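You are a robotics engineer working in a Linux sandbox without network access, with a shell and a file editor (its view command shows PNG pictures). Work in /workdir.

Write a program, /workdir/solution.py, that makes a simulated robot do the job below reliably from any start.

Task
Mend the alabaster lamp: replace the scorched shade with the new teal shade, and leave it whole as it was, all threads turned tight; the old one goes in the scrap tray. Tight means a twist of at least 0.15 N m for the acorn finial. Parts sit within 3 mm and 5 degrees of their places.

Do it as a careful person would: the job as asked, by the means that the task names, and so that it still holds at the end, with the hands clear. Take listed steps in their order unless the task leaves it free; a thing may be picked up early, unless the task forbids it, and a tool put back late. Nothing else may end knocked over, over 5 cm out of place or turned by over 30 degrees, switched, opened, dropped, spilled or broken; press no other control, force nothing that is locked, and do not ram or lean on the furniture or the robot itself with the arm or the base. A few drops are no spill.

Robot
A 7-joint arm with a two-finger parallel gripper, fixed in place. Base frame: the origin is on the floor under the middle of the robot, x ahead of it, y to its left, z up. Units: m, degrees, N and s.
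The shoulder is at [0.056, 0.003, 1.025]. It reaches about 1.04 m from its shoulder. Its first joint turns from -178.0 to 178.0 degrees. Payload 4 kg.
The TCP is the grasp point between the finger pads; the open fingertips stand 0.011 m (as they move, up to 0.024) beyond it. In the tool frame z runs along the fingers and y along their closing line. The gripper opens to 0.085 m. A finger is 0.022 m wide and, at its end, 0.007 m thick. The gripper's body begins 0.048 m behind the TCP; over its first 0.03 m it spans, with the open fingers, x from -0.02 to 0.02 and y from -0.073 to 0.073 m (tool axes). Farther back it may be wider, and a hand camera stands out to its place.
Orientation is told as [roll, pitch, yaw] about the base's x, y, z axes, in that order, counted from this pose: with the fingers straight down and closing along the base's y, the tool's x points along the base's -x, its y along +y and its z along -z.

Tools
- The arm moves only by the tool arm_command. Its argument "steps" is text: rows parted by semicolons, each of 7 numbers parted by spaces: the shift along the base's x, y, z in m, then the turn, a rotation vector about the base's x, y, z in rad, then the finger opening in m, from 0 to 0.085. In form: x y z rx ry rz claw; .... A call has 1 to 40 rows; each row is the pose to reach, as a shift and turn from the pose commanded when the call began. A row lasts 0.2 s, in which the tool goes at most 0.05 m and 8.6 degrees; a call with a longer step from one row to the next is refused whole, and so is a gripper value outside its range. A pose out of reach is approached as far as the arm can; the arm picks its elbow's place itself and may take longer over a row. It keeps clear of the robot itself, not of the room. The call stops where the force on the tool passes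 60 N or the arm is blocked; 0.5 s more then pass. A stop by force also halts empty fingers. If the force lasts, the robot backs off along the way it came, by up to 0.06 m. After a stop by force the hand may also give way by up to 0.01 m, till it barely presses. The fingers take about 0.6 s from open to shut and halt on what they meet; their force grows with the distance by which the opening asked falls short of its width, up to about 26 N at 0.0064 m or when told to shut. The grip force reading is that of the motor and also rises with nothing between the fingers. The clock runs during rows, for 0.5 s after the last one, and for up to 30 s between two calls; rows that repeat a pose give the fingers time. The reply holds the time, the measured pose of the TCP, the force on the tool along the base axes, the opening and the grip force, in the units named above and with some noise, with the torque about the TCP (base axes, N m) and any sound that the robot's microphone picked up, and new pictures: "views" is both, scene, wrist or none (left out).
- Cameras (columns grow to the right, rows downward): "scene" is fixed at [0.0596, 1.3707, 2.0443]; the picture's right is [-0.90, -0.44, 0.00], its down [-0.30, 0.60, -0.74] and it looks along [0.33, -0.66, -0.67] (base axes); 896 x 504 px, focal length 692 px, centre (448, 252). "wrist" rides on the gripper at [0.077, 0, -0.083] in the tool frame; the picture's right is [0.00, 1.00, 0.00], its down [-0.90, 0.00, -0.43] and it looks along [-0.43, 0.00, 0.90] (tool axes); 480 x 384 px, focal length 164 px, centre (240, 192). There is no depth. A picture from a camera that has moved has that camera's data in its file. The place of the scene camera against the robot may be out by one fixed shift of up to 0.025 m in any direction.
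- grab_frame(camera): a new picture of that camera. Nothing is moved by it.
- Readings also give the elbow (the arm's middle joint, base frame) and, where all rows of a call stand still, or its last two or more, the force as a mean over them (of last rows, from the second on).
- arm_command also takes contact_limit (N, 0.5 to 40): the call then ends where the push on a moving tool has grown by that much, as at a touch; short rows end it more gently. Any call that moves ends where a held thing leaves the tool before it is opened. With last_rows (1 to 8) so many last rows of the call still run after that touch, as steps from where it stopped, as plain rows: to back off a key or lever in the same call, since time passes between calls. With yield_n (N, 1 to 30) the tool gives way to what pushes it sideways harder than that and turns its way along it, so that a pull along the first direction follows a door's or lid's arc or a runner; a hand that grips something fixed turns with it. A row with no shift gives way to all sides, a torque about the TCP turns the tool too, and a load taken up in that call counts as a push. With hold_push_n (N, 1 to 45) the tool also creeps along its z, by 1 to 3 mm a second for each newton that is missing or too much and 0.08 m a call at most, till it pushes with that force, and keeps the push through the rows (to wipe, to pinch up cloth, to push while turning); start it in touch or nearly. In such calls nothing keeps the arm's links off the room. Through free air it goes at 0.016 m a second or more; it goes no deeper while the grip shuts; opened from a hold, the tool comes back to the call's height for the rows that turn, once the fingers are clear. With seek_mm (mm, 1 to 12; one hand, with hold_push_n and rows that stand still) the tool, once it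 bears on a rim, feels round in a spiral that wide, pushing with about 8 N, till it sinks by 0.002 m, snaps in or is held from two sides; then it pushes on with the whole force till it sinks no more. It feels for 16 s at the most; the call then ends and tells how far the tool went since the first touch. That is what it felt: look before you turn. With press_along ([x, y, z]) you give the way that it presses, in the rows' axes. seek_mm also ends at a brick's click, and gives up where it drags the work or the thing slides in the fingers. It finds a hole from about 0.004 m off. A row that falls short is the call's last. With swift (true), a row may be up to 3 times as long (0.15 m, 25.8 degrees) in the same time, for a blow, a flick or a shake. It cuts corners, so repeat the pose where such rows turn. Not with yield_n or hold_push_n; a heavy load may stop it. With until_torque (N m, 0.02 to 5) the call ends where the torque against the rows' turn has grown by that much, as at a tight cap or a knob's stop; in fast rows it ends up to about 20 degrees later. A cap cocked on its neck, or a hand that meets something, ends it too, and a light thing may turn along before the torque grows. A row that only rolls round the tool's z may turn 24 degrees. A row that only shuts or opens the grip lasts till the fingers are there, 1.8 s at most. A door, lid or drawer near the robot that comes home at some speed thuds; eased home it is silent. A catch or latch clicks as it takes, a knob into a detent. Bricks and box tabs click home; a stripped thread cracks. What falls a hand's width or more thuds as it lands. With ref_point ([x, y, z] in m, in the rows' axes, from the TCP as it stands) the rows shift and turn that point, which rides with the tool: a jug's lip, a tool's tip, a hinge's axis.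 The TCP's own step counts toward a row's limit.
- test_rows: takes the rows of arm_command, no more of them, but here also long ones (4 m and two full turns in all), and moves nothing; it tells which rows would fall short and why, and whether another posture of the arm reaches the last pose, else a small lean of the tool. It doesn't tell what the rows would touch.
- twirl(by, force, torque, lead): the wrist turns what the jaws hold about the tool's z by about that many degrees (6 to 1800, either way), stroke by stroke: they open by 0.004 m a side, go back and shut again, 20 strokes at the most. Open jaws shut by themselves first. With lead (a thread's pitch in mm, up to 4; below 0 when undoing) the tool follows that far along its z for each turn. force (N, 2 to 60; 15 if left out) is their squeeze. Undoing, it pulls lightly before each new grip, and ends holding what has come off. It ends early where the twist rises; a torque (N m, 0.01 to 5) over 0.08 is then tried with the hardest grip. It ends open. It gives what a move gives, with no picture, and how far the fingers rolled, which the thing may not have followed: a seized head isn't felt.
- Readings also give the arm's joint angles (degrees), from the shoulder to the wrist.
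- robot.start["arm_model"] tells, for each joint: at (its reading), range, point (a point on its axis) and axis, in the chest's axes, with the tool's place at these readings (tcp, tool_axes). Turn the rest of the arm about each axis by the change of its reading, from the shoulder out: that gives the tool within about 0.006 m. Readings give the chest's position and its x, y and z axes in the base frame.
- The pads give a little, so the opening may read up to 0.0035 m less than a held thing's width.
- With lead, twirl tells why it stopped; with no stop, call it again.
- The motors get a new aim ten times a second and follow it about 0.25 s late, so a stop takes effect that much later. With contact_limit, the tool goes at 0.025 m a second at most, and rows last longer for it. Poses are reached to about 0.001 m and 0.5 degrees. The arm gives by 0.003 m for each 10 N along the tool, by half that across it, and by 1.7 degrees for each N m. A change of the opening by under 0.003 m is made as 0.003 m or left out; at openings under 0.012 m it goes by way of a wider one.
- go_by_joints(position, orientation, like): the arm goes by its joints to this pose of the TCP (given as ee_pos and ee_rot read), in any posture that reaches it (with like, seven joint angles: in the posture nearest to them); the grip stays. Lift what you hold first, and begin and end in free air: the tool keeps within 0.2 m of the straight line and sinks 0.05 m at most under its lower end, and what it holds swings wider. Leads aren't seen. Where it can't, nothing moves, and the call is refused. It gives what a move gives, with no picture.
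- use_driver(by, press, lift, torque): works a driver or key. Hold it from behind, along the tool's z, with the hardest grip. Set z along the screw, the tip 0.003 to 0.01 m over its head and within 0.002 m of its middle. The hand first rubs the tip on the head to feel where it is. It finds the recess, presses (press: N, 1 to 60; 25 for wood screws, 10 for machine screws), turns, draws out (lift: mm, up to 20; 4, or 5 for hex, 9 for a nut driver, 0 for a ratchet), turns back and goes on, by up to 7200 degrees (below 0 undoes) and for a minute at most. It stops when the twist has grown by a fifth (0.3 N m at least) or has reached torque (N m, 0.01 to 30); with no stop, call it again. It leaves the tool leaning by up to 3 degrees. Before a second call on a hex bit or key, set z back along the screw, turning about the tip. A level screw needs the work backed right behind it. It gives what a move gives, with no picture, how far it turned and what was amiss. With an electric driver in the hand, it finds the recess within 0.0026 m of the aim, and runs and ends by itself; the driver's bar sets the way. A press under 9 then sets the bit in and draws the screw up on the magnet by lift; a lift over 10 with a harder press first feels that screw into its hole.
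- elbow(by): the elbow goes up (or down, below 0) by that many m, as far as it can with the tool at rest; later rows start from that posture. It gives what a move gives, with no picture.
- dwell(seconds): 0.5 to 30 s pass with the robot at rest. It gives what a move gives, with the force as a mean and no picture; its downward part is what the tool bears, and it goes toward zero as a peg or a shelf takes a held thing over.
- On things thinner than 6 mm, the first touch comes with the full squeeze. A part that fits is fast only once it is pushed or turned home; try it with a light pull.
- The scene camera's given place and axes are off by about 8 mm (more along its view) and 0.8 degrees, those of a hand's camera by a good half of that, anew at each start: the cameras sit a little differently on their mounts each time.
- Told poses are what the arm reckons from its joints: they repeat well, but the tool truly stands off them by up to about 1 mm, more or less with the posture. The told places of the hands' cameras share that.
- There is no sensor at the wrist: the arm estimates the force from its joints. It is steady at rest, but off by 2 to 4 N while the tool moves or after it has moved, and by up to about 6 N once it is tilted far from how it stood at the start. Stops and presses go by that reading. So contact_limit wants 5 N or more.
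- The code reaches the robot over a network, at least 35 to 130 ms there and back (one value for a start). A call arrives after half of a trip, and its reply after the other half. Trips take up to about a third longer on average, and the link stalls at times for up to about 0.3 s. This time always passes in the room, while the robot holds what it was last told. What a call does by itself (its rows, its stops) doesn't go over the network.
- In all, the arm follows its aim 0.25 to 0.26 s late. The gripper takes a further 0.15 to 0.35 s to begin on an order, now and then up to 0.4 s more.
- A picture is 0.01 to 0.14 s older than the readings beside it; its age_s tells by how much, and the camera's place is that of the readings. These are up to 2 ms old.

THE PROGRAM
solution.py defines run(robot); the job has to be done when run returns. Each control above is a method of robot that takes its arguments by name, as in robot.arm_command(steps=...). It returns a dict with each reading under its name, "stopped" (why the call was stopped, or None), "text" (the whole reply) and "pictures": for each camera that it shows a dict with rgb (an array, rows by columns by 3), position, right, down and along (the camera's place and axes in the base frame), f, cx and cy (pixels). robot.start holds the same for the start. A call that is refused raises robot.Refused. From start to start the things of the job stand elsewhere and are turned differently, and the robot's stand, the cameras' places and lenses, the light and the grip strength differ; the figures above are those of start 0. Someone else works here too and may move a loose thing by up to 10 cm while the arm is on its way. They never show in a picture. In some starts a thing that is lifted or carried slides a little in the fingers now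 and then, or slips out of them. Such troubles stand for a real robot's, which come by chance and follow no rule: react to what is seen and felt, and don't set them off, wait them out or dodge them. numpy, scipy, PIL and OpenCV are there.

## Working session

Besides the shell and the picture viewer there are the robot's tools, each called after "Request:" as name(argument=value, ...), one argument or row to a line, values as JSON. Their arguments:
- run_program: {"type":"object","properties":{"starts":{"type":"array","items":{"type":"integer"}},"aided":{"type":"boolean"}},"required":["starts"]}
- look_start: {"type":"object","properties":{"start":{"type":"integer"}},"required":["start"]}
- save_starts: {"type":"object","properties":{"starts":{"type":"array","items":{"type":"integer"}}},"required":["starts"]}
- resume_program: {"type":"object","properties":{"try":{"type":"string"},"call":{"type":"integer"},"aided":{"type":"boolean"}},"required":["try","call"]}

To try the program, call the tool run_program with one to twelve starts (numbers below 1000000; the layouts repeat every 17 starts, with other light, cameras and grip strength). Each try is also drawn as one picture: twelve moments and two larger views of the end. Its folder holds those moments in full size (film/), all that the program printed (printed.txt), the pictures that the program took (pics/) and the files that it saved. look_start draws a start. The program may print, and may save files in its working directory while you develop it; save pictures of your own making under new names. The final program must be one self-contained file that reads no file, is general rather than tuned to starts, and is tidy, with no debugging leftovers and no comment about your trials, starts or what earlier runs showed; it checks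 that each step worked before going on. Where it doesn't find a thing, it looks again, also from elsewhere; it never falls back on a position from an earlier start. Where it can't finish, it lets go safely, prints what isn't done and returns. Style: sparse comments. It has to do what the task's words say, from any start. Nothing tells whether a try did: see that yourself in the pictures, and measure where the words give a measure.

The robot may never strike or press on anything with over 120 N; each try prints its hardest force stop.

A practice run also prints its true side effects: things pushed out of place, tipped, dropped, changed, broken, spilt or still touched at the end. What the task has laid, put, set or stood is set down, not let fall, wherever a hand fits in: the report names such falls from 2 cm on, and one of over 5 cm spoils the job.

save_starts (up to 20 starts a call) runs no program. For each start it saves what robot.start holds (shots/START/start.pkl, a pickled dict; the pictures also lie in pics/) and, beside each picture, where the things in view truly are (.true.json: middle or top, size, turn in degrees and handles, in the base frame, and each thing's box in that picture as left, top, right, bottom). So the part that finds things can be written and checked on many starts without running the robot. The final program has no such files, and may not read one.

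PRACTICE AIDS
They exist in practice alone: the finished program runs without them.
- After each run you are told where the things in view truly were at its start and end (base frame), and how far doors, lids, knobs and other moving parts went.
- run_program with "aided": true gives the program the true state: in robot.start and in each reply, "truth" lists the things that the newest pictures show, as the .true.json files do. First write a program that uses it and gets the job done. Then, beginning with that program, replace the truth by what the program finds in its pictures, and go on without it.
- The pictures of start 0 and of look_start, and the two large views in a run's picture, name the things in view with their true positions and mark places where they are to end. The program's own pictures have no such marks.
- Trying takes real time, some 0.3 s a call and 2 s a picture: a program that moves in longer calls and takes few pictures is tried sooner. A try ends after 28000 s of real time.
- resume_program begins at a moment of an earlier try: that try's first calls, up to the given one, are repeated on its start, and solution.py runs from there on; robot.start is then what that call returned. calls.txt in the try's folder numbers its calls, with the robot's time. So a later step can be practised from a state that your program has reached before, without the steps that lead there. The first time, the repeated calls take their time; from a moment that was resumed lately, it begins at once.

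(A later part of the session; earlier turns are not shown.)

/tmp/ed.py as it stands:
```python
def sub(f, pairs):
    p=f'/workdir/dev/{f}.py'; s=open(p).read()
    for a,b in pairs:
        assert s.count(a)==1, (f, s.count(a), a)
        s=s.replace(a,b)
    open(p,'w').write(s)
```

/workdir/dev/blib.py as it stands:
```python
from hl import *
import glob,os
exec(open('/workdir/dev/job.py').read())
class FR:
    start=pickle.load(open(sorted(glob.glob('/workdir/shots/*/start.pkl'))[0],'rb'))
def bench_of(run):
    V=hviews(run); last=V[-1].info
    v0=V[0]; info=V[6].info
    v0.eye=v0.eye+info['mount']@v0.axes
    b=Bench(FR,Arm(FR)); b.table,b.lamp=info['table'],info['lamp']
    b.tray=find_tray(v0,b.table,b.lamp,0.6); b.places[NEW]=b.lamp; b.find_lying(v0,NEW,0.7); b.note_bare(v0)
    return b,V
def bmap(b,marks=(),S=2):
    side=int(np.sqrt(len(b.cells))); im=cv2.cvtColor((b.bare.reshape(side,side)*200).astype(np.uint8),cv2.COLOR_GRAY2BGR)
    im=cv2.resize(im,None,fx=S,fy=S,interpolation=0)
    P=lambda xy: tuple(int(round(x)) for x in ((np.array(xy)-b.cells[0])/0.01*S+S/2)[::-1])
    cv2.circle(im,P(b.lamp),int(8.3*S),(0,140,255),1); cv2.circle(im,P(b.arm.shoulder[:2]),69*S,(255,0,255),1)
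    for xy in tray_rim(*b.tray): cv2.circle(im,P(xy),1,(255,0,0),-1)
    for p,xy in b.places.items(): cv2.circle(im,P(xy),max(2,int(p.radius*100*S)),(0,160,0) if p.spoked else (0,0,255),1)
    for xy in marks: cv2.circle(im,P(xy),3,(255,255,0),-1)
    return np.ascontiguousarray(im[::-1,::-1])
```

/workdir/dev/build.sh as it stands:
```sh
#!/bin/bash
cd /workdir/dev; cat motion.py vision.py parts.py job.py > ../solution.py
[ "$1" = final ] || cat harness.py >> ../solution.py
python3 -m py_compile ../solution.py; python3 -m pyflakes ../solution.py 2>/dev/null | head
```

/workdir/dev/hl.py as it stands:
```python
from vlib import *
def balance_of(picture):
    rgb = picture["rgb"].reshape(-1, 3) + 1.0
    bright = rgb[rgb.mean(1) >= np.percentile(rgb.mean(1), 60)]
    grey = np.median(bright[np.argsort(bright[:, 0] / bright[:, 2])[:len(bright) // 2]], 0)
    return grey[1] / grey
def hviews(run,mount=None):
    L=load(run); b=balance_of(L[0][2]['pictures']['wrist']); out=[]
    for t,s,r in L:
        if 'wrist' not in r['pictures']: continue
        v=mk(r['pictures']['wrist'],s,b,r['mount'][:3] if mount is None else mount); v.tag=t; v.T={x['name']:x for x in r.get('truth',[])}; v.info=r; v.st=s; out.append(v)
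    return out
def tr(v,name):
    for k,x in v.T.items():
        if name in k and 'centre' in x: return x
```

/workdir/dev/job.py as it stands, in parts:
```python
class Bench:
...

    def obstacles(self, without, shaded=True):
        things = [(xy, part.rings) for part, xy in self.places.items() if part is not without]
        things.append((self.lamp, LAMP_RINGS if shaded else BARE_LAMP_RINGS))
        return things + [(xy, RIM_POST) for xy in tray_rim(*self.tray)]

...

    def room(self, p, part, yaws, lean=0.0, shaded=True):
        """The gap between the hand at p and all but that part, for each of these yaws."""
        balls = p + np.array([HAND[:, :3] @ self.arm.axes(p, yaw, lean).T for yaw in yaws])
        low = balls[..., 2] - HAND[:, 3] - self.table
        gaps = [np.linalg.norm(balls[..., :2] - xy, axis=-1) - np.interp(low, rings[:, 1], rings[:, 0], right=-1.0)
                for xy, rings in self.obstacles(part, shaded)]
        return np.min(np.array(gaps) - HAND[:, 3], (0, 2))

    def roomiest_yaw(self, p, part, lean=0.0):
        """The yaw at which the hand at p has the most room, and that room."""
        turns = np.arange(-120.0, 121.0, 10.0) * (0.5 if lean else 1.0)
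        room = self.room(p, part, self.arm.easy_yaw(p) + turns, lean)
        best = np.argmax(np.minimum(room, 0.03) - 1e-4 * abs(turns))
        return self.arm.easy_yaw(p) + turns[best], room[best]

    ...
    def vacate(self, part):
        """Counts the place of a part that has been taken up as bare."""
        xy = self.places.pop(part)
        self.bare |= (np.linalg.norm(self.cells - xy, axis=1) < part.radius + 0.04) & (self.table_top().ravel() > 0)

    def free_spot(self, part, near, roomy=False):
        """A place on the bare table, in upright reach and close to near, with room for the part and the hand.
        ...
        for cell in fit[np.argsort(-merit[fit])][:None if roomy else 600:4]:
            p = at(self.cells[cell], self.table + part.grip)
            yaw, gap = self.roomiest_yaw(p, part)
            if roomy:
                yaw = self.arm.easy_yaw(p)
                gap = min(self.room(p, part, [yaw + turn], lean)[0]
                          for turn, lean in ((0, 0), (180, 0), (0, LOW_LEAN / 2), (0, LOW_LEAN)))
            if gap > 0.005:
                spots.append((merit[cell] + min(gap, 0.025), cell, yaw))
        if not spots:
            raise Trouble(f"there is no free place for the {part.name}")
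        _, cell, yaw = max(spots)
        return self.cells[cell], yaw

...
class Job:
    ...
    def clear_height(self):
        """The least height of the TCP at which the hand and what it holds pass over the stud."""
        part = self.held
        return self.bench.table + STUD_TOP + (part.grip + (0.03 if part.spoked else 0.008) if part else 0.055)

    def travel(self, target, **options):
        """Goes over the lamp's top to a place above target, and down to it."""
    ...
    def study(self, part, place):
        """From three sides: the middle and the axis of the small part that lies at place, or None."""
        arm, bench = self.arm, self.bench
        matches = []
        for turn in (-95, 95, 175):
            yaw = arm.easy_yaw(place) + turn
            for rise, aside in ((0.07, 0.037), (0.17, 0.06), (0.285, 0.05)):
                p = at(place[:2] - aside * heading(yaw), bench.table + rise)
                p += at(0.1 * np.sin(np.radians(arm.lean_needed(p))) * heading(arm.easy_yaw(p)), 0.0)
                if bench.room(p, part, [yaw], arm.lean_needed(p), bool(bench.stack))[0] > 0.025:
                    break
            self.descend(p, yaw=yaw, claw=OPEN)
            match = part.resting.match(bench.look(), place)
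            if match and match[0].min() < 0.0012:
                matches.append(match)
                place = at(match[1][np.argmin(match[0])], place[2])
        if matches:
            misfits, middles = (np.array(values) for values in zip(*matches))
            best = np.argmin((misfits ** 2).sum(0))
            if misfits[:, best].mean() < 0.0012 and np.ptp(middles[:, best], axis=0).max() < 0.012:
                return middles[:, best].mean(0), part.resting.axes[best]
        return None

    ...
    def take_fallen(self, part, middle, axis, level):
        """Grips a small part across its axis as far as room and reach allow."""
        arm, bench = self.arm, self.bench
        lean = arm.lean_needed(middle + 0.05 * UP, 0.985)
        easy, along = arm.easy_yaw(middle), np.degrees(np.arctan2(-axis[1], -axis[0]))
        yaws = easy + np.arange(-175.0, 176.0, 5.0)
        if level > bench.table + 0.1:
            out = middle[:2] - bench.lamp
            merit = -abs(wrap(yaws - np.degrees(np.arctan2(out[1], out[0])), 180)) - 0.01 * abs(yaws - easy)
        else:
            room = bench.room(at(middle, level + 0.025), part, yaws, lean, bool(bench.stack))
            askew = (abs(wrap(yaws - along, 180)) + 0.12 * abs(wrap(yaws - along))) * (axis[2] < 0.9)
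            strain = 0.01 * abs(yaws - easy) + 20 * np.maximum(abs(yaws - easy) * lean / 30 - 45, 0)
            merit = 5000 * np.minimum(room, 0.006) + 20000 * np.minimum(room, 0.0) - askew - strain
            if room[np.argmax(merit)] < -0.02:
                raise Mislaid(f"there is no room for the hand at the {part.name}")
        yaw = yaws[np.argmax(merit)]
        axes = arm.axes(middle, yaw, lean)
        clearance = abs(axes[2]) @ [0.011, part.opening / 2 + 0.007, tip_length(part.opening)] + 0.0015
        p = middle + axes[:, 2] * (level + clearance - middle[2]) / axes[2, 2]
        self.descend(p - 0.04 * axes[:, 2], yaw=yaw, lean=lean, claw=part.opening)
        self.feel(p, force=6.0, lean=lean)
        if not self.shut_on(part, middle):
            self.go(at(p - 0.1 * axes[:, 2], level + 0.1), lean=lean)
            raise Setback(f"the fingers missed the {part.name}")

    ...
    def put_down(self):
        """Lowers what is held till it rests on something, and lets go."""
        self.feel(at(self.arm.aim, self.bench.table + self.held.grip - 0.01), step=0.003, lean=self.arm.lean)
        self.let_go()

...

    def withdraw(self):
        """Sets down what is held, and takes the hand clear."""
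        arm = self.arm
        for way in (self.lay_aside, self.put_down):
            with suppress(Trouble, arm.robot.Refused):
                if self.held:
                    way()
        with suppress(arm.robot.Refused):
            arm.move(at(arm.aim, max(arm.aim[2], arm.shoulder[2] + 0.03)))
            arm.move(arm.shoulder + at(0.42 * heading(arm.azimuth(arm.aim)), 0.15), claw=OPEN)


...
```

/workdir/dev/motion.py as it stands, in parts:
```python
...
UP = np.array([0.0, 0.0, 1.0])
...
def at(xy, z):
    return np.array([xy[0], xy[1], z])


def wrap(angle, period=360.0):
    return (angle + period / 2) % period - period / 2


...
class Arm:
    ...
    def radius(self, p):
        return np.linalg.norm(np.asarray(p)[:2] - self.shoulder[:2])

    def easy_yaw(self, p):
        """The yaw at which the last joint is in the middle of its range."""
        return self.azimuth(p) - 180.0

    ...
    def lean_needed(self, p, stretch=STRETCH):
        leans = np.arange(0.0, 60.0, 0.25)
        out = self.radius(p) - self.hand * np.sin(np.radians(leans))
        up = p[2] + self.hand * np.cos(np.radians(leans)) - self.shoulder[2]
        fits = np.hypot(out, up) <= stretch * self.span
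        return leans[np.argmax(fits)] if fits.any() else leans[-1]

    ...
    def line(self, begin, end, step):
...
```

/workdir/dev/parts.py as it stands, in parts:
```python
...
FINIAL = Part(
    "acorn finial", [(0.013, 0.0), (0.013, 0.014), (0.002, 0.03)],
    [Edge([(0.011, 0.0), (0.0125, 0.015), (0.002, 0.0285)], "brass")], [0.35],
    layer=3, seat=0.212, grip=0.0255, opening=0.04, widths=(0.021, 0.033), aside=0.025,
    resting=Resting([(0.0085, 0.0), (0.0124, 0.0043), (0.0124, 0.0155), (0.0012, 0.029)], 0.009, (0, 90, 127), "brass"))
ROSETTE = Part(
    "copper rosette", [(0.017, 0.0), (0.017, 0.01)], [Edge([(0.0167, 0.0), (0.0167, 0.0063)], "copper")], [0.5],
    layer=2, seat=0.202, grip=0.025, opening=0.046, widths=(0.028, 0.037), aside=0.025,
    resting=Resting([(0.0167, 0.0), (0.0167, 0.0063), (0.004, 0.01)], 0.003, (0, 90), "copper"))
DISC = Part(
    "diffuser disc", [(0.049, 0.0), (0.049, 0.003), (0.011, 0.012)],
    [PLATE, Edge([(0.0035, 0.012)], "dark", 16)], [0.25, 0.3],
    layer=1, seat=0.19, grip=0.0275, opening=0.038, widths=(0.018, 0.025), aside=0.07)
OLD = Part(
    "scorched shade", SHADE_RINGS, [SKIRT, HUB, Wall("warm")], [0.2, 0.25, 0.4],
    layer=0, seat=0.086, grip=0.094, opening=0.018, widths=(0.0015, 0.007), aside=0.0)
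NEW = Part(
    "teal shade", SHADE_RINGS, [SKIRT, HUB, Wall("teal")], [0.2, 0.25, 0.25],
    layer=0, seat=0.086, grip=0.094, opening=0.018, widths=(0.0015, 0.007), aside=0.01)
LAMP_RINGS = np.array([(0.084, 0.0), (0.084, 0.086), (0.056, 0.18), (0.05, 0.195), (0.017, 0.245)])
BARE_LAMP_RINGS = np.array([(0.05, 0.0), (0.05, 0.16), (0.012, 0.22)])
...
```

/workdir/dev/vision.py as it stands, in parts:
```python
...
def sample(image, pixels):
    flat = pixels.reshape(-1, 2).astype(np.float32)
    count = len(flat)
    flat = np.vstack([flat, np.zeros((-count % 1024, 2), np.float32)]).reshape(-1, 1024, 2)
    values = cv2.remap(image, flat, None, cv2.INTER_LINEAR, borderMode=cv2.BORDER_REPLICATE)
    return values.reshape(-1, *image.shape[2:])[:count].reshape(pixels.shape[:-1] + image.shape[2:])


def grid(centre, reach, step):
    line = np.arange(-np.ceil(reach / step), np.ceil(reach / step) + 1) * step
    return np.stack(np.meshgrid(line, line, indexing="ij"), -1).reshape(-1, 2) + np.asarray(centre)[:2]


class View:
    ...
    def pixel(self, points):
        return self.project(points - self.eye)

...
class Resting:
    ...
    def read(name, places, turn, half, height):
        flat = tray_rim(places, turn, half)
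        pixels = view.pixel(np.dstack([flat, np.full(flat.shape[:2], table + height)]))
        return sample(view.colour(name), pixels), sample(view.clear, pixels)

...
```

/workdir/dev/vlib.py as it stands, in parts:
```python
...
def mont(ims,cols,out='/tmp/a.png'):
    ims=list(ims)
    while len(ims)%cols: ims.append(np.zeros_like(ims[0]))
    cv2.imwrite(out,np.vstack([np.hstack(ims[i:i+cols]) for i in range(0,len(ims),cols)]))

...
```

View /tmp/a.png

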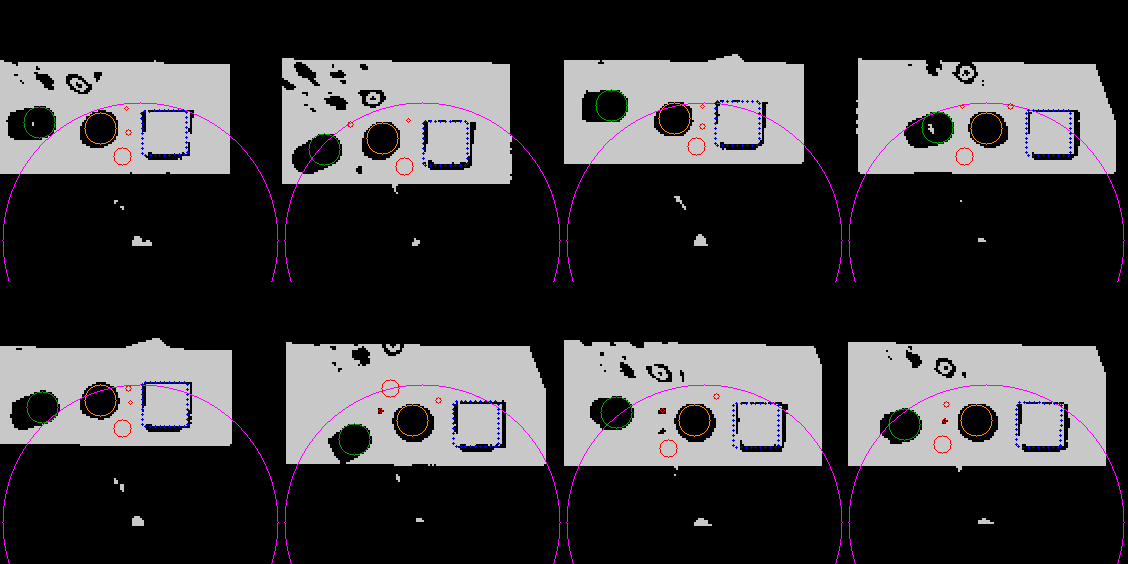

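```bash
cd /workdir/dev; cat > /tmp/e3.py <<'E'
exec(open('/tmp/ed.py').read())
sub('job',[
('''    def withdraw(self):
        """Sets down what is held, and takes the hand clear."""
        arm = self.arm
        for way in (self.lay_aside, self.put_down):
''','''    def leave_in_tray(self):
        self.travel(at(self.bench.tray[0], self.clear_height()))
        self.put_down()

    def withdraw(self):
        """Sets down what is held, and takes the hand clear."""
        arm = self.arm
        for way in (self.lay_aside, self.leave_in_tray, self.put_down):
'''),
])
E
python3 /tmp/e3.py; cat > t27.py <<'E'
from blib import *
seen=set()
for d in sorted(glob.glob('../runs/030_*')+glob.glob('../runs/026_*')+glob.glob('../runs/02[345]_*')+glob.glob('../runs/01[5-9]_*')):
    L=int(d.split('start')[1])%17
    if L in seen: continue
    try: b,V=bench_of(os.path.basename(d))
    except Exception as e: continue
    seen.add(L); out=[]
    for p in (FINIAL,ROSETTE,DISC): b.places[p]=b.free_spot(p,b.lamp)[0]
    b.places[OLD]=b.tray[0]+[-0.004,0.006]
    spare=b.places[NEW]; b.vacate(NEW)
    try: s=b.free_spot(NEW,b.lamp)[0]; tl=np.round(s-spare,2)
    except Trouble: tl='NONE'
    for p in (DISC,ROSETTE,FINIAL):
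        q=at(b.places[p],b.table+p.grip); y,r=b.roomiest_yaw(q,p)
        out.append(f"{p.name[-4:]} {np.round(b.places[p]-b.lamp,2)} r{b.arm.radius(q):.2f} lean{b.arm.lean_needed(q+0.03*UP,0.985):.0f} turn{wrap(y-b.arm.easy_yaw(q)):.0f} room{r*1000:.0f}"); del b.places[p]
    print(L,' | '.join(out),tl)
E
python3 t27.py
```

```text
1 disc [-0.15  0.11] r0.48 lean0 turn0 room28 | ette [-0.09 -0.13] r0.43 lean0 turn-100 room24 | nial [ 0.09 -0.13] r0.60 lean0 turn-70 room25 [-0.01 -0.02]
11 disc [-0.13  0.14] r0.42 lean0 turn0 room35 | ette [-0.03  0.17] r0.53 lean0 turn20 room26 | nial [0.05 0.16] r0.60 lean0 turn10 room31 [-0.08 -0.07]
13 disc [-0.14 -0.11] r0.47 lean0 turn-100 room35 | ette [ 0.06 -0.14] r0.67 lean0 turn-70 room18 | nial [-0.02 -0.14] r0.59 lean0 turn-60 room6 [-0.11 -0.03]
2 disc [-0.14 -0.11] r0.47 lean0 turn-90 room29 | ette [-0.03 -0.15] r0.58 lean0 turn-50 room1 | nial [ 0.06 -0.14] r0.67 lean0 turn-70 room17 [-0.15 -0.09]
3 disc [-0.12  0.4 ] r0.59 lean0 turn0 room219 | ette [-0.1   0.13] r0.48 lean0 turn80 room29 | nial [0.1  0.13] r0.67 lean0 turn10 room31 [-0.01  0.  ]
4 disc [-0.13 -0.11] r0.49 lean0 turn-110 room35 | ette [ 0.05 -0.14] r0.66 lean0 turn-60 room15 | nial [-0.02 -0.14] r0.59 lean0 turn-70 room8 [-0.06 -0.05]
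5 disc [-0.12  0.16] r0.44 lean0 turn0 room42 | ette [0.15 0.08] r0.67 lean0 turn0 room36 | nial [ 0.12 -0.13] r0.64 lean0 turn20 room26 [-0.01  0.01]
6 disc [ 0.17 -0.11] r0.68 lean0 turn0 room68 | ette [0.08 0.15] r0.62 lean0 turn0 room31 | nial [-0.    0.16] r0.55 lean0 turn30 room25 [ 0.   -0.02]
7 disc [-0.14  0.08] r0.48 lean0 turn110 room29 | ette [-0.11 -0.12] r0.51 lean0 turn-90 room29 | nial [-0.02 -0.15] r0.61 lean0 turn-40 room-5 [-0.03  0.01]
8 disc [-0.13 -0.11] r0.43 lean0 turn-100 room32 | ette [-0.01  0.17] r0.64 lean0 turn20 room30 | nial [ 0.09 -0.13] r0.65 lean0 turn-70 room24 [-0.03 -0.04]
0 disc [-0.14 -0.11] r0.43 lean0 turn-100 room31 | ette [ 0.01 -0.15] r0.57 lean0 turn-60 room8 | nial [ 0.1  -0.13] r0.66 lean0 turn-60 room28 [-0.12 -0.05]
10 disc [-0.14 -0.11] r0.37 lean0 turn-90 room29 | ette [0.05 0.18] r0.65 lean0 turn0 room47 | nial [ 0.09 -0.13] r0.60 lean0 turn-60 room24 [-0.02 -0.05]
15 disc [-0.14 -0.11] r0.52 lean0 turn-80 room31 | ette [-0.1   0.14] r0.59 lean0 turn60 room27 | nial [-0.02  0.16] r0.67 lean0 turn40 room26 [-0.   -0.05]
9 disc [ 0.21 -0.17] r0.67 lean0 turn0 room75 | ette [ 0.16 -0.05] r0.63 lean0 turn0 room33 | nial [ 0.11 -0.12] r0.57 lean0 turn-10 room26 [-0.07 -0.01]
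12 disc [0.11 0.17] r0.66 lean0 turn0 room68 | ette [-0.08  0.15] r0.47 lean0 turn40 room24 | nial [0.   0.16] r0.55 lean0 turn30 room26 [-0.02 -0.06]
14 disc [-0.14  0.14] r0.47 lean0 turn0 room39 | ette [ 0.15 -0.07] r0.66 lean0 turn0 room32 | nial [ 0.09 -0.13] r0.60 lean0 turn-60 room23 [ 0.01 -0.04]
16 disc [0.15 0.14] r0.69 lean0 turn0 room72 | ette [-0.08  0.15] r0.47 lean0 turn50 room32 | nial [ 0.1  -0.13] r0.62 lean0 turn-80 room30 [-0.03  0.01]
```

```bash
cd /workdir/dev; cat > /tmp/e4.py <<'E'
exec(open('/tmp/ed.py').read())
sub('job',[
('''    def obstacles(self, without, shaded=True):
        things = [(xy, part.rings) for part, xy in self.places.items() if part is not without]
        things.append((self.lamp, LAMP_RINGS if shaded else BARE_LAMP_RINGS))
''','''    def obstacles(self, without, now=False):
        """What stands in the hand's way now, or else what will once both shades are in their places."""
        places = self.places if now else {OLD: self.tray[0], **self.places}
        things = [(xy, part.rings) for part, xy in places.items() if part is not without]
        things.append((self.lamp, BARE_LAMP_RINGS if now and not self.stack else LAMP_RINGS))
'''),
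('def room(self, p, part, yaws, lean=0.0, shaded=True):','def room(self, p, part, yaws, lean=0.0, now=False):'),
('self.obstacles(part, shaded)]','self.obstacles(part, now)]'),
('arm.lean_needed(p), bool(bench.stack))[0]','arm.lean_needed(p), now=True)[0]'),
('yaws, lean, bool(bench.stack))','yaws, lean, now=True)'),
('merit[cell] + min(gap, 0.025)','merit[cell] + 3 * min(gap, 0.02)'),
])
E
python3 /tmp/e4.py; python3 t27.py | sed 's/lean0 //g'
```

```text
1 disc [-0.16 -0.06] r0.38 turn120 room21 | ette [-0.09 -0.13] r0.43 turn-100 room24 | nial [ 0.09 -0.13] r0.60 turn-70 room25 [-0.04 -0.04]
11 disc [-0.13  0.14] r0.42 turn0 room35 | ette [-0.03  0.17] r0.53 turn20 room26 | nial [0.05 0.16] r0.60 turn10 room31 [-0.08 -0.07]
13 disc [-0.15 -0.07] r0.47 turn-120 room25 | ette [ 0.06 -0.14] r0.67 turn-70 room18 | nial [-0.09 -0.13] r0.52 turn-90 room23 [-0.11 -0.03]
2 disc [-0.15  0.05] r0.50 turn100 room25 | ette [-0.09 -0.13] r0.52 turn-90 room23 | nial [ 0.06 -0.14] r0.67 turn-70 room17 [-0.15 -0.09]
3 disc [-0.12  0.4 ] r0.59 turn0 room219 | ette [-0.1   0.13] r0.48 turn80 room29 | nial [0.1  0.13] r0.67 turn10 room31 [-0.01  0.  ]
4 disc [-0.16  0.01] r0.50 turn120 room27 | ette [ 0.06 -0.14] r0.67 turn-70 room19 | nial [-0.08 -0.13] r0.53 turn-90 room19 [-0.06 -0.05]
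5 disc [-0.12  0.16] r0.44 turn0 room42 | ette [0.15 0.08] r0.67 turn0 room36 | nial [ 0.12 -0.13] r0.64 turn20 room26 [-0.01  0.01]
6 disc [ 0.17 -0.11] r0.68 turn0 room68 | ette [0.08 0.15] r0.62 turn0 room31 | nial [-0.    0.16] r0.55 turn30 room25 [ 0.   -0.02]
7 disc [-0.15 -0.05] r0.46 turn-120 room25 | ette [-0.09 -0.13] r0.54 turn-90 room24 | nial [-0.12  0.11] r0.50 turn90 room30 [-0.03  0.01]
8 disc [-0.13 -0.11] r0.43 turn-100 room32 | ette [-0.01  0.17] r0.64 turn20 room30 | nial [ 0.09 -0.13] r0.65 turn-70 room24 [-0.03 -0.04]
0 disc [-0.14 -0.11] r0.43 turn-100 room31 | ette [ 0.02 -0.15] r0.58 turn-70 room12 | nial [ 0.09 -0.13] r0.65 turn-50 room22 [-0.12 -0.05]
10 disc [-0.14 -0.11] r0.37 turn-90 room29 | ette [0.05 0.18] r0.65 turn0 room47 | nial [ 0.09 -0.13] r0.60 turn-60 room24 [-0.02 -0.05]
15 disc [-0.14 -0.11] r0.52 turn-80 room31 | ette [-0.09  0.13] r0.60 turn70 room21 | nial [-0.02  0.16] r0.67 turn40 room26 [-0.   -0.05]
9 disc [ 0.21 -0.17] r0.67 turn0 room75 | ette [ 0.16 -0.05] r0.63 turn0 room33 | nial [ 0.11 -0.12] r0.57 turn-10 room26 [-0.07 -0.01]
12 disc [0.11 0.17] r0.66 turn0 room68 | ette [-0.08  0.15] r0.47 turn40 room24 | nial [0.   0.16] r0.55 turn30 room26 [-0.02 -0.06]
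14 disc [-0.14  0.14] r0.47 turn0 room39 | ette [ 0.15 -0.07] r0.66 turn0 room32 | nial [ 0.09 -0.13] r0.60 turn-60 room23 [ 0.01 -0.04]
16 disc [ 0.17 -0.12] r0.68 turn0 room62 | ette [0.1  0.14] r0.64 turn0 room39 | nial [-0.07  0.15] r0.48 turn50 room30 [-0.03  0.01]
```

```bash
cd /workdir/dev; cat > t28.py <<'E'
from blib import *
ims=[]
for run in ('026_start5','030_start33','026_start9','030_start20','030_start23','030_start31'):
    b,V=bench_of(run); v=V[0]
    g=grid(b.lamp+[0.0,0.0],0.4,0.002); side=int(np.sqrt(len(g)))
    im=sample(v.rgb,v.pixel(np.c_[g,np.full(len(g),b.table)])).reshape(side,side,3)
    im=np.clip(im[::-1,::-1,::-1],0,255).astype(np.uint8).copy()
    for k in range(0,side,50): cv2.line(im,(k,0),(k,side),(255,0,0),1); cv2.line(im,(0,k),(side,k),(255,0,0),1)
    for p in (FINIAL,ROSETTE,DISC):
        b.places[p]=b.free_spot(p,b.lamp)[0]; d=(b.lamp-b.places[p])/0.002+side/2
        cv2.circle(im,(int(d[1]),int(d[0])),int(p.radius/0.002),(0,0,255),1)
    ims.append(im)
mont(ims,3)
E
python3 t28.py
```

```text
(no output)
```

View /tmp/a.png

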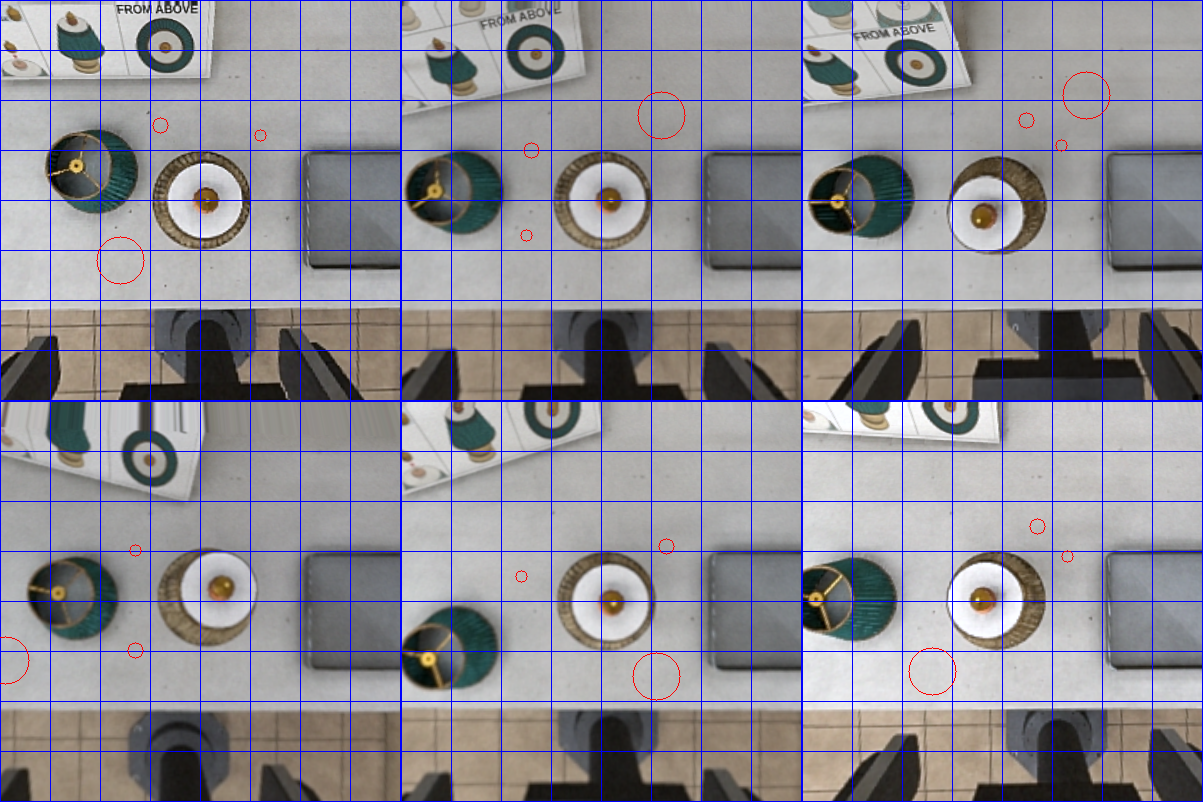

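```bash
cd /workdir/dev; ./build.sh
```

```text
(no output)
```

Request:
run_program(
  starts=[19,20,22,23,25,26,32,33,34,41],
  aided=true,
)

```text
start 19: the program ran to its end; ended at 531 s after 155 calls; force stops 0; side effects: none; picture: runs/031_start19/film.png
truly, at the start (base frame, m): new teal shade middle [0.735, 0.466, 0.792], turned 157.0 degrees; diffuser disc middle [0.67, 0.15, 0.936], turned -90.0 degrees; copper rosette middle [0.67, 0.15, 0.947], turned -90.0 degrees; acorn finial middle [0.67, 0.15, 0.967], turned -90.0 degrees; scorched shade middle [0.67, 0.151, 0.878], turned -90.0 degrees; scrap tray top [0.65, -0.17, 0.743], turned -90.0 degrees; pygmy bulb middle [0.67, 0.15, 0.859], turned -90.0 degrees; scrap tray middle [0.65, -0.17, 0.755], turned -90.0 degrees
truly, at the end (base frame, m): new teal shade middle [0.671, 0.149, 0.878], turned 150.0 degrees; diffuser disc middle [0.52, 0.08, 0.746], turned 148.0 degrees; copper rosette middle [0.74, 0.011, 0.745], turned 178.0 degrees; acorn finial middle [0.58, 0.02, 0.755], turned -134.0 degrees; scorched shade middle [0.646, -0.162, 0.796], turned -121.0 degrees; scrap tray top [0.65, -0.17, 0.743], turned -90.0 degrees; pygmy bulb middle [0.67, 0.15, 0.859], turned -90.0 degrees
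Trying again: the teal shade left the fingers.
Trying again: the teal shade isn't where it was.
Trying again: the teal shade has been moved.
Trying again: the diffuser disc left the fingers.
Stopped: the diffuser disc is not to be seen standing on the table. Not done: fitting the diffuser disc, fitting the copper rosette, fitting the acorn finial, the last check.

start 20: the program ran to its end; ended at 761 s after 170 calls; force stops 0; side effects: none; picture: runs/031_start20/film.png
truly, at the start (base frame, m): new teal shade middle [0.623, 0.249, 0.792], turned -42.0 degrees; diffuser disc middle [0.62, 0.0, 0.936], turned -90.0 degrees; copper rosette middle [0.62, 0.0, 0.947], turned -90.0 degrees; acorn finial middle [0.62, 0.0, 0.967], turned -90.0 degrees; scorched shade middle [0.62, 0.001, 0.878], turned -90.0 degrees; scrap tray top [0.6, -0.32, 0.743], turned -90.0 degrees; pygmy bulb middle [0.62, 0.0, 0.859], turned -90.0 degrees
truly, at the end (base frame, m): new teal shade middle [0.621, 0.002, 0.878], turned -90.0 degrees; diffuser disc middle [0.621, 0.001, 0.936], turned -90.0 degrees; copper rosette middle [0.621, 0.001, 0.947], turned -88.0 degrees; acorn finial middle [0.621, 0.001, 0.967], turned -59.0 degrees; scorched shade middle [0.598, -0.308, 0.796], turned -121.0 degrees; scrap tray top [0.6, -0.32, 0.743], turned -90.0 degrees; pygmy bulb middle [0.621, 0.001, 0.859], turned -90.0 degrees; alabaster lamp base middle [0.621, 0.001, 0.85], turned -90.0 degrees
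The lamp is mended.

start 22: the program ran to its end; ended at 440 s after 111 calls; force stops 0; side effects: none; picture: runs/031_start22/film.png
truly, at the start (base frame, m): new teal shade middle [0.627, 0.257, 0.792], turned -14.0 degrees; diffuser disc middle [0.57, 0.05, 0.936], turned -90.0 degrees; copper rosette middle [0.57, 0.05, 0.947], turned -90.0 degrees; acorn finial middle [0.57, 0.05, 0.967], turned -90.0 degrees; scorched shade middle [0.57, 0.051, 0.878], turned -90.0 degrees; scrap tray top [0.55, -0.27, 0.743], turned -90.0 degrees; pygmy bulb middle [0.57, 0.05, 0.859], turned -90.0 degrees
truly, at the end (base frame, m): new teal shade middle [0.571, 0.051, 0.878], turned -90.0 degrees; diffuser disc middle [0.45, 0.21, 0.746], turned -24.0 degrees; copper rosette middle [0.719, 0.11, 0.745], turned -79.0 degrees; acorn finial middle [0.679, -0.07, 0.755], turned -101.0 degrees; scorched shade middle [0.55, -0.256, 0.796], turned -125.0 degrees; scrap tray top [0.55, -0.27, 0.743], turned -90.0 degrees; pygmy bulb middle [0.572, 0.05, 0.859], turned -90.0 degrees; alabaster lamp base middle [0.572, 0.05, 0.85], turned -90.0 degrees
Trying again: the diffuser disc left the fingers.
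Stopped: there is no room for the hand at the diffuser disc. Not done: fitting the diffuser disc, fitting the copper rosette, fitting the acorn finial, the last check.

start 23: the program ran to its end; ended at 933 s after 248 calls; force stops 0; side effects: none; picture: runs/031_start23/film.png
truly, at the start (base frame, m): new teal shade middle [0.476, 0.346, 0.792], turned -162.0 degrees; diffuser disc middle [0.57, 0.05, 0.936], turned -90.0 degrees; copper rosette middle [0.57, 0.05, 0.947], turned -90.0 degrees; acorn finial middle [0.57, 0.05, 0.967], turned -90.0 degrees; scorched shade middle [0.57, 0.051, 0.878], turned -90.0 degrees; scrap tray top [0.55, -0.27, 0.743], turned -90.0 degrees; pygmy bulb middle [0.57, 0.05, 0.859], turned -90.0 degrees; alabaster lamp base middle [0.57, 0.05, 0.85], turned -90.0 degrees
truly, at the end (base frame, m): new teal shade middle [0.571, 0.05, 0.878], turned 149.0 degrees; diffuser disc middle [0.57, 0.05, 0.936], turned -85.0 degrees; copper rosette middle [0.57, 0.05, 0.947], turned -176.0 degrees; acorn finial middle [0.57, 0.05, 0.967], turned -52.0 degrees; scorched shade middle [0.55, -0.263, 0.796], turned -126.0 degrees; pygmy bulb middle [0.57, 0.05, 0.859], turned -91.0 degrees; alabaster lamp base middle [0.57, 0.05, 0.85], turned -91.0 degrees
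Trying again: the copper rosette left the fingers.
Trying again: the copper rosette isn't where it was.
The lamp is mended.

start 25: the program ran to its end; ended at 768 s after 177 calls; force stops 0; side effects: none; picture: runs/031_start25/film.png
truly, at the start (base frame, m): new teal shade middle [0.559, 0.483, 0.792], turned 37.0 degrees; diffuser disc middle [0.62, 0.15, 0.936], turned -90.0 degrees; copper rosette middle [0.62, 0.15, 0.947], turned -90.0 degrees; acorn finial middle [0.62, 0.15, 0.967], turned -90.0 degrees; scorched shade middle [0.62, 0.151, 0.878], turned -90.0 degrees; scrap tray top [0.6, -0.17, 0.743], turned -90.0 degrees; pygmy bulb middle [0.62, 0.15, 0.859], turned -90.0 degrees
truly, at the end (base frame, m): new teal shade middle [0.619, 0.152, 0.878], turned -88.0 degrees; diffuser disc middle [0.619, 0.151, 0.936], turned -88.0 degrees; copper rosette middle [0.618, 0.152, 0.947], turned -91.0 degrees; acorn finial middle [0.618, 0.151, 0.967], turned -55.0 degrees; scorched shade middle [0.6, -0.167, 0.796], turned -123.0 degrees; alabaster lamp base middle [0.618, 0.151, 0.85], turned -89.0 degrees
The lamp is mended.

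start 26: the program ran to its end; ended at 914 s after 259 calls; force stops 0; side effects: none; picture: runs/031_start26/film.png
truly, at the start (base frame, m): new teal shade middle [0.531, 0.414, 0.792], turned -149.0 degrees; diffuser disc middle [0.52, 0.15, 0.936], turned -90.0 degrees; copper rosette middle [0.52, 0.15, 0.947], turned -90.0 degrees; acorn finial middle [0.52, 0.15, 0.967], turned -90.0 degrees; scorched shade middle [0.52, 0.151, 0.878], turned -90.0 degrees; scrap tray top [0.5, -0.17, 0.743], turned -90.0 degrees; pygmy bulb middle [0.52, 0.15, 0.859], turned -90.0 degrees
truly, at the end (base frame, m): new teal shade middle [0.521, 0.148, 0.878], turned 149.0 degrees; diffuser disc middle [0.52, 0.149, 0.936], turned -92.0 degrees; copper rosette middle [0.52, 0.149, 0.947], turned -120.0 degrees; acorn finial middle [0.52, 0.148, 0.967], turned -57.0 degrees; scorched shade middle [0.499, -0.167, 0.796], turned -131.0 degrees; pygmy bulb middle [0.52, 0.148, 0.859], turned -92.0 degrees; alabaster lamp base middle [0.52, 0.148, 0.85], turned -92.0 degrees
Trying again: the teal shade doesn't go on to the stud as it is held.
Trying again: the teal shade doesn't go on to the stud as it is held.
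The lamp is mended.

start 32: the program ran to its end; ended at 781 s after 184 calls; force stops 0; side effects: none; picture: runs/031_start32/film.png
truly, at the start (base frame, m): new teal shade middle [0.634, 0.387, 0.792], turned -87.0 degrees; diffuser disc middle [0.72, 0.05, 0.936], turned -90.0 degrees; copper rosette middle [0.72, 0.05, 0.947], turned -90.0 degrees; acorn finial middle [0.72, 0.05, 0.967], turned -90.0 degrees; scorched shade middle [0.72, 0.051, 0.878], turned -90.0 degrees; scrap tray top [0.7, -0.27, 0.743], turned -90.0 degrees; pygmy bulb middle [0.72, 0.05, 0.859], turned -90.0 degrees
truly, at the end (base frame, m): new teal shade middle [0.721, 0.047, 0.878], turned 150.0 degrees; diffuser disc middle [0.72, 0.048, 0.936], turned -88.0 degrees; copper rosette middle [0.72, 0.048, 0.947], turned -132.0 degrees; acorn finial middle [0.72, 0.048, 0.967], turned -55.0 degrees; scorched shade middle [0.694, -0.26, 0.796], turned -119.0 degrees; scrap tray top [0.7, -0.27, 0.743], turned -90.0 degrees; pygmy bulb middle [0.72, 0.048, 0.859], turned -90.0 degrees
Trying again: the diffuser disc left the fingers.
The lamp is mended.

start 33: the program ran to its end; ended at 789 s after 183 calls; force stops 0; side effects: none; picture: runs/031_start33/film.png
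truly, at the start (base frame, m): new teal shade middle [0.586, 0.328, 0.792], turned -117.0 degrees; diffuser disc middle [0.57, 0.05, 0.936], turned -90.0 degrees; copper rosette middle [0.57, 0.05, 0.947], turned -90.0 degrees; acorn finial middle [0.57, 0.05, 0.967], turned -90.0 degrees; scorched shade middle [0.57, 0.051, 0.878], turned -90.0 degrees; scrap tray top [0.55, -0.27, 0.743], turned -90.0 degrees; pygmy bulb middle [0.57, 0.05, 0.859], turned -90.0 degrees
truly, at the end (base frame, m): new teal shade middle [0.571, 0.049, 0.878], turned 150.0 degrees; diffuser disc middle [0.569, 0.049, 0.936], turned -82.0 degrees; copper rosette middle [0.57, 0.049, 0.947], turned -83.0 degrees; acorn finial middle [0.57, 0.049, 0.967], turned -118.0 degrees; scorched shade middle [0.551, -0.259, 0.796], turned -125.0 degrees; scrap tray top [0.55, -0.27, 0.743], turned -90.0 degrees; pygmy bulb middle [0.57, 0.049, 0.859], turned -90.0 degrees; alabaster lamp base middle [0.57, 0.049, 0.85], turned -90.0 degrees
Trying again: the copper rosette left the fingers.
The lamp is mended.

start 34: the program ran to its end; ended at 834 s after 208 calls; force stops 0; side effects: none; picture: runs/031_start34/film.png
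truly, at the start (base frame, m): new teal shade middle [0.655, 0.508, 0.792], turned 167.0 degrees; diffuser disc middle [0.62, 0.2, 0.936], turned -90.0 degrees; copper rosette middle [0.62, 0.2, 0.947], turned -90.0 degrees; acorn finial middle [0.62, 0.2, 0.967], turned -90.0 degrees; scorched shade middle [0.62, 0.201, 0.878], turned -90.0 degrees; scrap tray top [0.6, -0.12, 0.743], turned -90.0 degrees; pygmy bulb middle [0.62, 0.2, 0.859], turned -90.0 degrees
truly, at the end (base frame, m): new teal shade middle [0.622, 0.201, 0.878], turned 150.0 degrees; diffuser disc middle [0.62, 0.201, 0.936], turned -83.0 degrees; copper rosette middle [0.621, 0.201, 0.947], turned -84.0 degrees; acorn finial middle [0.621, 0.201, 0.967], turned -67.0 degrees; scorched shade middle [0.596, -0.114, 0.796], turned -123.0 degrees; scrap tray top [0.6, -0.12, 0.743], turned -90.0 degrees; alabaster lamp base middle [0.621, 0.201, 0.85], turned -90.0 degrees
The lamp is mended.

start 41: the program ran to its end; ended at 748 s after 170 calls; force stops 0; side effects: none; picture: runs/031_start41/film.png
truly, at the start (base frame, m): new teal shade middle [0.629, 0.245, 0.792], turned 80.0 degrees; diffuser disc middle [0.67, 0.0, 0.936], turned -90.0 degrees; copper rosette middle [0.67, 0.0, 0.947], turned -90.0 degrees; acorn finial middle [0.67, 0.0, 0.967], turned -90.0 degrees; scorched shade middle [0.67, 0.001, 0.878], turned -90.0 degrees; scrap tray top [0.65, -0.32, 0.743], turned -90.0 degrees
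truly, at the end (base frame, m): new teal shade middle [0.671, 0.0, 0.878], turned 29.0 degrees; diffuser disc middle [0.672, 0.001, 0.936], turned -91.0 degrees; copper rosette middle [0.671, 0.001, 0.947], turned -101.0 degrees; acorn finial middle [0.671, 0.0, 0.967], turned -60.0 degrees; scorched shade middle [0.652, -0.313, 0.796], turned -119.0 degrees; pygmy bulb middle [0.671, 0.0, 0.859], turned -91.0 degrees; alabaster lamp base middle [0.671, 0.0, 0.85], turned -91.0 degrees
The lamp is mended.
```

```bash
cd /workdir/runs; awk '/fdisc/{on=1} on' 031_start19/trace.txt | sed 's/F\[[^]]*\]//' | cut -c1-160 | tail -24; echo ======; awk '/fdisc/{on=1} on' 031_start22/trace.txt | sed 's/F\[[^]]*\]//' | cut -c1-160 | tail -14; echo ======;  awk '/fshad/{on=1} /fdisc/{on=0} on' 031_start19/trace.txt | sed 's/F\[[^]]*\]//' | cut -c1-160 | grep -v "  pic" | head -60
```

```text
    find_lying: diffuser disc [521.2, 81.3, 739.9] tilt [0. 0.] err[1.2, 1.3] tilt0
502 fdisc:fetch>pick>feel  [0.5212, 0.0816, 0.7675] [0.2, -0.1, 70.2] w0.0381    
  pic 34 fetch>pick
    find_lying: diffuser disc [520.9, 81.5, 739.9] tilt [0. 0.] err[0.9, 1.5] tilt0
503 fdisc:fetch>pick>shut_on  [0.521, 0.0816, 0.7674] [0.3, -0.1, 70.2] w0.0218    
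504 fdisc:fetch  [0.5212, 0.0817, 0.7975] [0.2, -0.1, 70.2] w0.0  stopped in row 4: the held thing left the tool; the commanded pose is   
508 fdisc:regain>seek>overviews  [0.5205, 0.0815, 1.1851] [0.2, -0.1, 70.2] w0.0    
512 fdisc:regain>seek>overviews  [0.5097, 0.0801, 1.2244] [-1.5, 9.8, -179.8] w0.0853    
  pic 35 regain>seek>overviews
    find_lying: diffuser disc None
514 fdisc:regain>seek>overviews  [0.5101, 0.0802, 1.2248] [0.0, -0.2, -179.8] w0.0853    
516 fdisc:regain>seek>overviews  [0.4801, 0.3205, 1.1737] [-5.8, 7.6, 179.9] w0.0853    
  pic 36 regain>seek>overviews
    find_lying: diffuser disc None
518 fdisc:regain>seek>overviews  [0.4798, 0.3201, 1.1746] [0.0, 0.0, -179.7] w0.0853    
522 fdisc:regain>seek>overviews  [0.5098, -0.2003, 1.1744] [3.9, 9.0, -179.6] w0.0853    
  pic 37 regain>seek>overviews
    find_lying: diffuser disc None
524 fdisc:regain>seek>overviews  [0.5095, -0.1998, 1.1753] [0.2, 0.1, -179.9] w0.0853    
527 fdisc:regain>seek>overviews  [0.5999, 0.1013, 1.1448] [-1.6, 9.7, 180.0] w0.0853    
  pic 38 regain>seek>overviews
    find_lying: diffuser disc None
529 fdisc:withdraw  [0.5996, 0.0998, 1.1448] [0.3, -0.1, -179.8] w0.0853    
531 fdisc:withdraw  [0.4726, 0.0771, 1.1748] [0.3, 0.1, -179.8] w0.0853    
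======
425 fdisc:fetch>pick>feel  [0.45, 0.21, 0.8182] [0.3, 0.0, -151.7] w0.038    
  pic 23 fetch>pick
    find_lying: diffuser disc [451.2, 210.1, 740.7] tilt [0. 0.] err[2.2, 1.1] tilt0
429 fdisc:fetch>pick>feel  [0.4508, 0.2099, 0.768] [0.3, 0.0, -151.7] w0.038    
  pic 24 fetch>pick
    find_lying: diffuser disc [450.9, 210.1, 740.7] tilt [0. 0.] err[1.9, 1.1] tilt0
430 fdisc:fetch>pick>shut_on  [0.4508, 0.2099, 0.7682] [0.2, 0.0, -151.7] w0.0212    
432 fdisc:fetch  [0.4511, 0.21, 0.799] [0.2, 0.1, -151.7] w0.0  stopped in row 4: the held thing left the tool; the commanded pose is   
435 fdisc:regain>seek>overviews  [0.4507, 0.2093, 1.1853] [0.2, 0.1, -151.7] w0.0    
437 fdisc:regain>seek>overviews  [0.51, 0.0793, 1.2251] [-1.8, 9.9, 179.8] w0.0851    
  pic 25 regain>seek>overviews
    find_lying: diffuser disc [553.6, -306.7, 740.7] tilt [0. 0.] err[103.6, -516.7] tilt0
439 fdisc:withdraw  [0.5097, 0.0801, 1.2251] [0.1, 0.2, 179.9] w0.0851    
440 fdisc:withdraw  [0.473, 0.0736, 1.1746] [0.1, 0.2, 179.9] w0.0851    
======
389 fshad:fetch>pick  [0.6843, 0.4306, 0.9302] [0.1, 20.6, -145.3] w0.018    
    find_lying: teal shade [732.3, 466.9, 741.0] tilt [0.2 0.8] err[-2.7, 0.9] tilt0
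391 fshad:fetch>pick  [0.6951, 0.4699, 0.9298] [-15.8, 8.3, 153.5] w0.018    
394 fshad:fetch>pick>feel  [0.6954, 0.469, 0.8823] [-15.8, 8.4, 153.6] w0.018    
    find_lying: teal shade [733.5, 467.7, 739.9] tilt [0.4 0.2] err[-1.5, 1.7] tilt0
398 fshad:fetch>pick>feel  [0.7086, 0.4792, 0.8339] [-15.8, 8.4, 153.6] w0.018    
    find_lying: teal shade [733.7, 467.4, 739.0] tilt [0.1 0.4] err[-1.3, 1.4] tilt0
400 fshad:fetch>pick>shut_on  [0.7086, 0.4792, 0.8342] [-15.8, 8.4, 153.7] w0.0037    
    free_spot: teal shade [-91.3, 229.3] yaw -144
402 fshad:fetch  [0.6847, 0.461, 0.8688] [-15.8, 8.3, 153.6] w0.0037    
408 fshad:fetch>feel  [0.5549, 0.3918, 0.8696] [-16.0, 7.8, 153.6] w0.0037    
414 fshad:fetch>feel  [0.5548, 0.3926, 0.8337] [-16.0, 8.3, 153.6] w0.0037  stopped in row 27: the force on the tool changed by as much as was ask  
416 fshad:fetch>let_go  [0.5557, 0.3918, 0.8337] [-16.2, 7.8, 153.5] w0.018    
417 fshad:fetch>let_go  [0.5415, 0.3805, 0.8908] [-16.0, 7.8, 153.6] w0.018    
419 fshad:fetch>pick  [0.5591, 0.3648, 0.9303] [0.0, 0.0, -143.9] w0.018    
    find_lying: teal shade [580.4, 380.5, 740.9] tilt [0.  0.5] err[-0.6, 0.5] tilt0
422 fshad:fetch>pick  [0.5831, 0.3538, 0.9297] [0.2, -0.1, -84.7] w0.018    
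424 fshad:fetch>pick>feel  [0.5838, 0.3544, 0.8842] [0.2, -0.1, -84.8] w0.018    
    find_lying: teal shade [581.1, 380.4, 740.2] tilt [-0.3  0.3] err[0.1, 0.4] tilt0
428 fshad:fetch>pick>feel  [0.5843, 0.3545, 0.8346] [0.2, -0.1, -84.8] w0.018    
    find_lying: teal shade [581.3, 380.7, 739.4] tilt [-0.2  0.2] err[0.3, 0.7] tilt0
430 fshad:fetch>pick>shut_on  [0.5842, 0.3545, 0.8345] [0.2, -0.1, -84.8] w0.0037    
431 fshad:fetch  [0.5846, 0.3546, 0.8647] [0.2, -0.1, -84.8] w0.0037    
433 fshad:put_on>over_lamp  [0.5842, 0.3545, 0.935] [0.3, 0.1, -84.8] w0.0  stopped in row 4: the held thing left the tool; the commanded pose is   
435 fshad:regain>seek>overviews  [0.5839, 0.354, 1.1849] [11.6, 6.2, -84.0] w0.0    
438 fshad:regain>seek>overviews  [0.51, 0.0788, 1.2246] [-1.8, 9.7, 179.6] w0.0853    
    find_lying: teal shade [582.6, 374.7, 739.9] tilt [0. 0.] err[-1.4, 1.7] tilt0
442 fshad:fetch>pick  [0.5618, 0.36, 0.9299] [-0.1, 0.1, -144.7] w0.0184    
444 fshad:fetch>pick elbow [0.5614, 0.36, 0.9296] [0.0, 0.0, -144.2] w0.0184    
    find_lying: teal shade [582.3, 373.8, 740.7] tilt [0.  0.5] err[-1.7, 0.8] tilt0
446 fshad:fetch>pick  [0.5854, 0.3478, 0.93] [0.2, 0.1, -85.5] w0.0184    
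449 fshad:fetch>pick>feel  [0.5854, 0.348, 0.8841] [0.1, 0.0, -85.7] w0.0184    
    find_lying: teal shade None
450 fshad:fetch>pick  [0.585, 0.3482, 0.9249] [0.2, 0.1, -85.6] w0.0184    
452 fshad:fetch>pick  [0.5605, 0.3597, 0.9298] [0.0, 0.0, -144.6] w0.0184    
    find_lying: teal shade [601.9, 293.5, 740.2] tilt [-0.3  0.3] err[-2.1, 1.5] tilt0
455 fshad:fetch>pick  [0.5797, 0.281, 0.9294] [0.2, 0.0, -151.3] w0.0184    
    find_lying: teal shade [603.2, 293.3, 740.5] tilt [0.3 0.4] err[-0.8, 1.3] tilt0
457 fshad:fetch>pick  [0.5803, 0.3045, 0.9296] [0.0, -0.1, 154.9] w0.0184    
459 fshad:fetch>pick>feel  [0.5793, 0.3036, 0.8847] [0.1, -0.1, 155.0] w0.0184    
    find_lying: teal shade [603.7, 293.3, 740.1] tilt [0.2 0.1] err[-0.3, 1.3] tilt0
463 fshad:fetch>pick>feel  [0.5811, 0.3035, 0.8343] [0.1, -0.1, 155.0] w0.0184    
    find_lying: teal shade [604.0, 293.0, 738.9] tilt [0.2 0. ] err[-0.0, 1.0] tilt0
465 fshad:fetch>pick>shut_on  [0.581, 0.3038, 0.8342] [0.1, -0.1, 155.0] w0.0037    
466 fshad:fetch  [0.5813, 0.3039, 0.8651] [0.0, -0.1, 155.0] w0.0037    
471 fshad:put_on>over_lamp  [0.6398, 0.1682, 1.0837] [0.0, 0.1, 150.3] w0.0037    
    fix_lamp: True [670.7, 151.5] err[0.7, 1.5] tilt0
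473 fshad:put_on>over_lamp  [0.6399, 0.1688, 0.9751] [0.0, 0.1, 150.3] w0.0037    
    fix_lamp: True [670.2, 149.9] err[0.2, -0.1] tilt0
    fix_held: True offset [-25.5, 0.0, -96.1] err[1.2, -0.9] tilt2
475 fshad:put_on  [0.6474, 0.1623, 0.9651] [0.1, 0.0, 150.3] w0.0037    
483 fshad:put_on>feel  [0.648, 0.1628, 0.9259] [0.0, 0.1, 150.3] w0.0037    
485 fshad:put_on>feel  [0.648, 0.1628, 0.9245] [0.0, 0.2, 150.3] w0.0037  stopped in row 6: the force on the tool changed by as much as was aske  
    is_on: True short 2.5
487 fshad:let_go  [0.648, 0.1628, 0.9244] [0.0, 0.2, 150.3] w0.018    
489 fshad:let_go  [0.6482, 0.1622, 1.0145] [0.0, 0.2, 150.3] w0.018    
```

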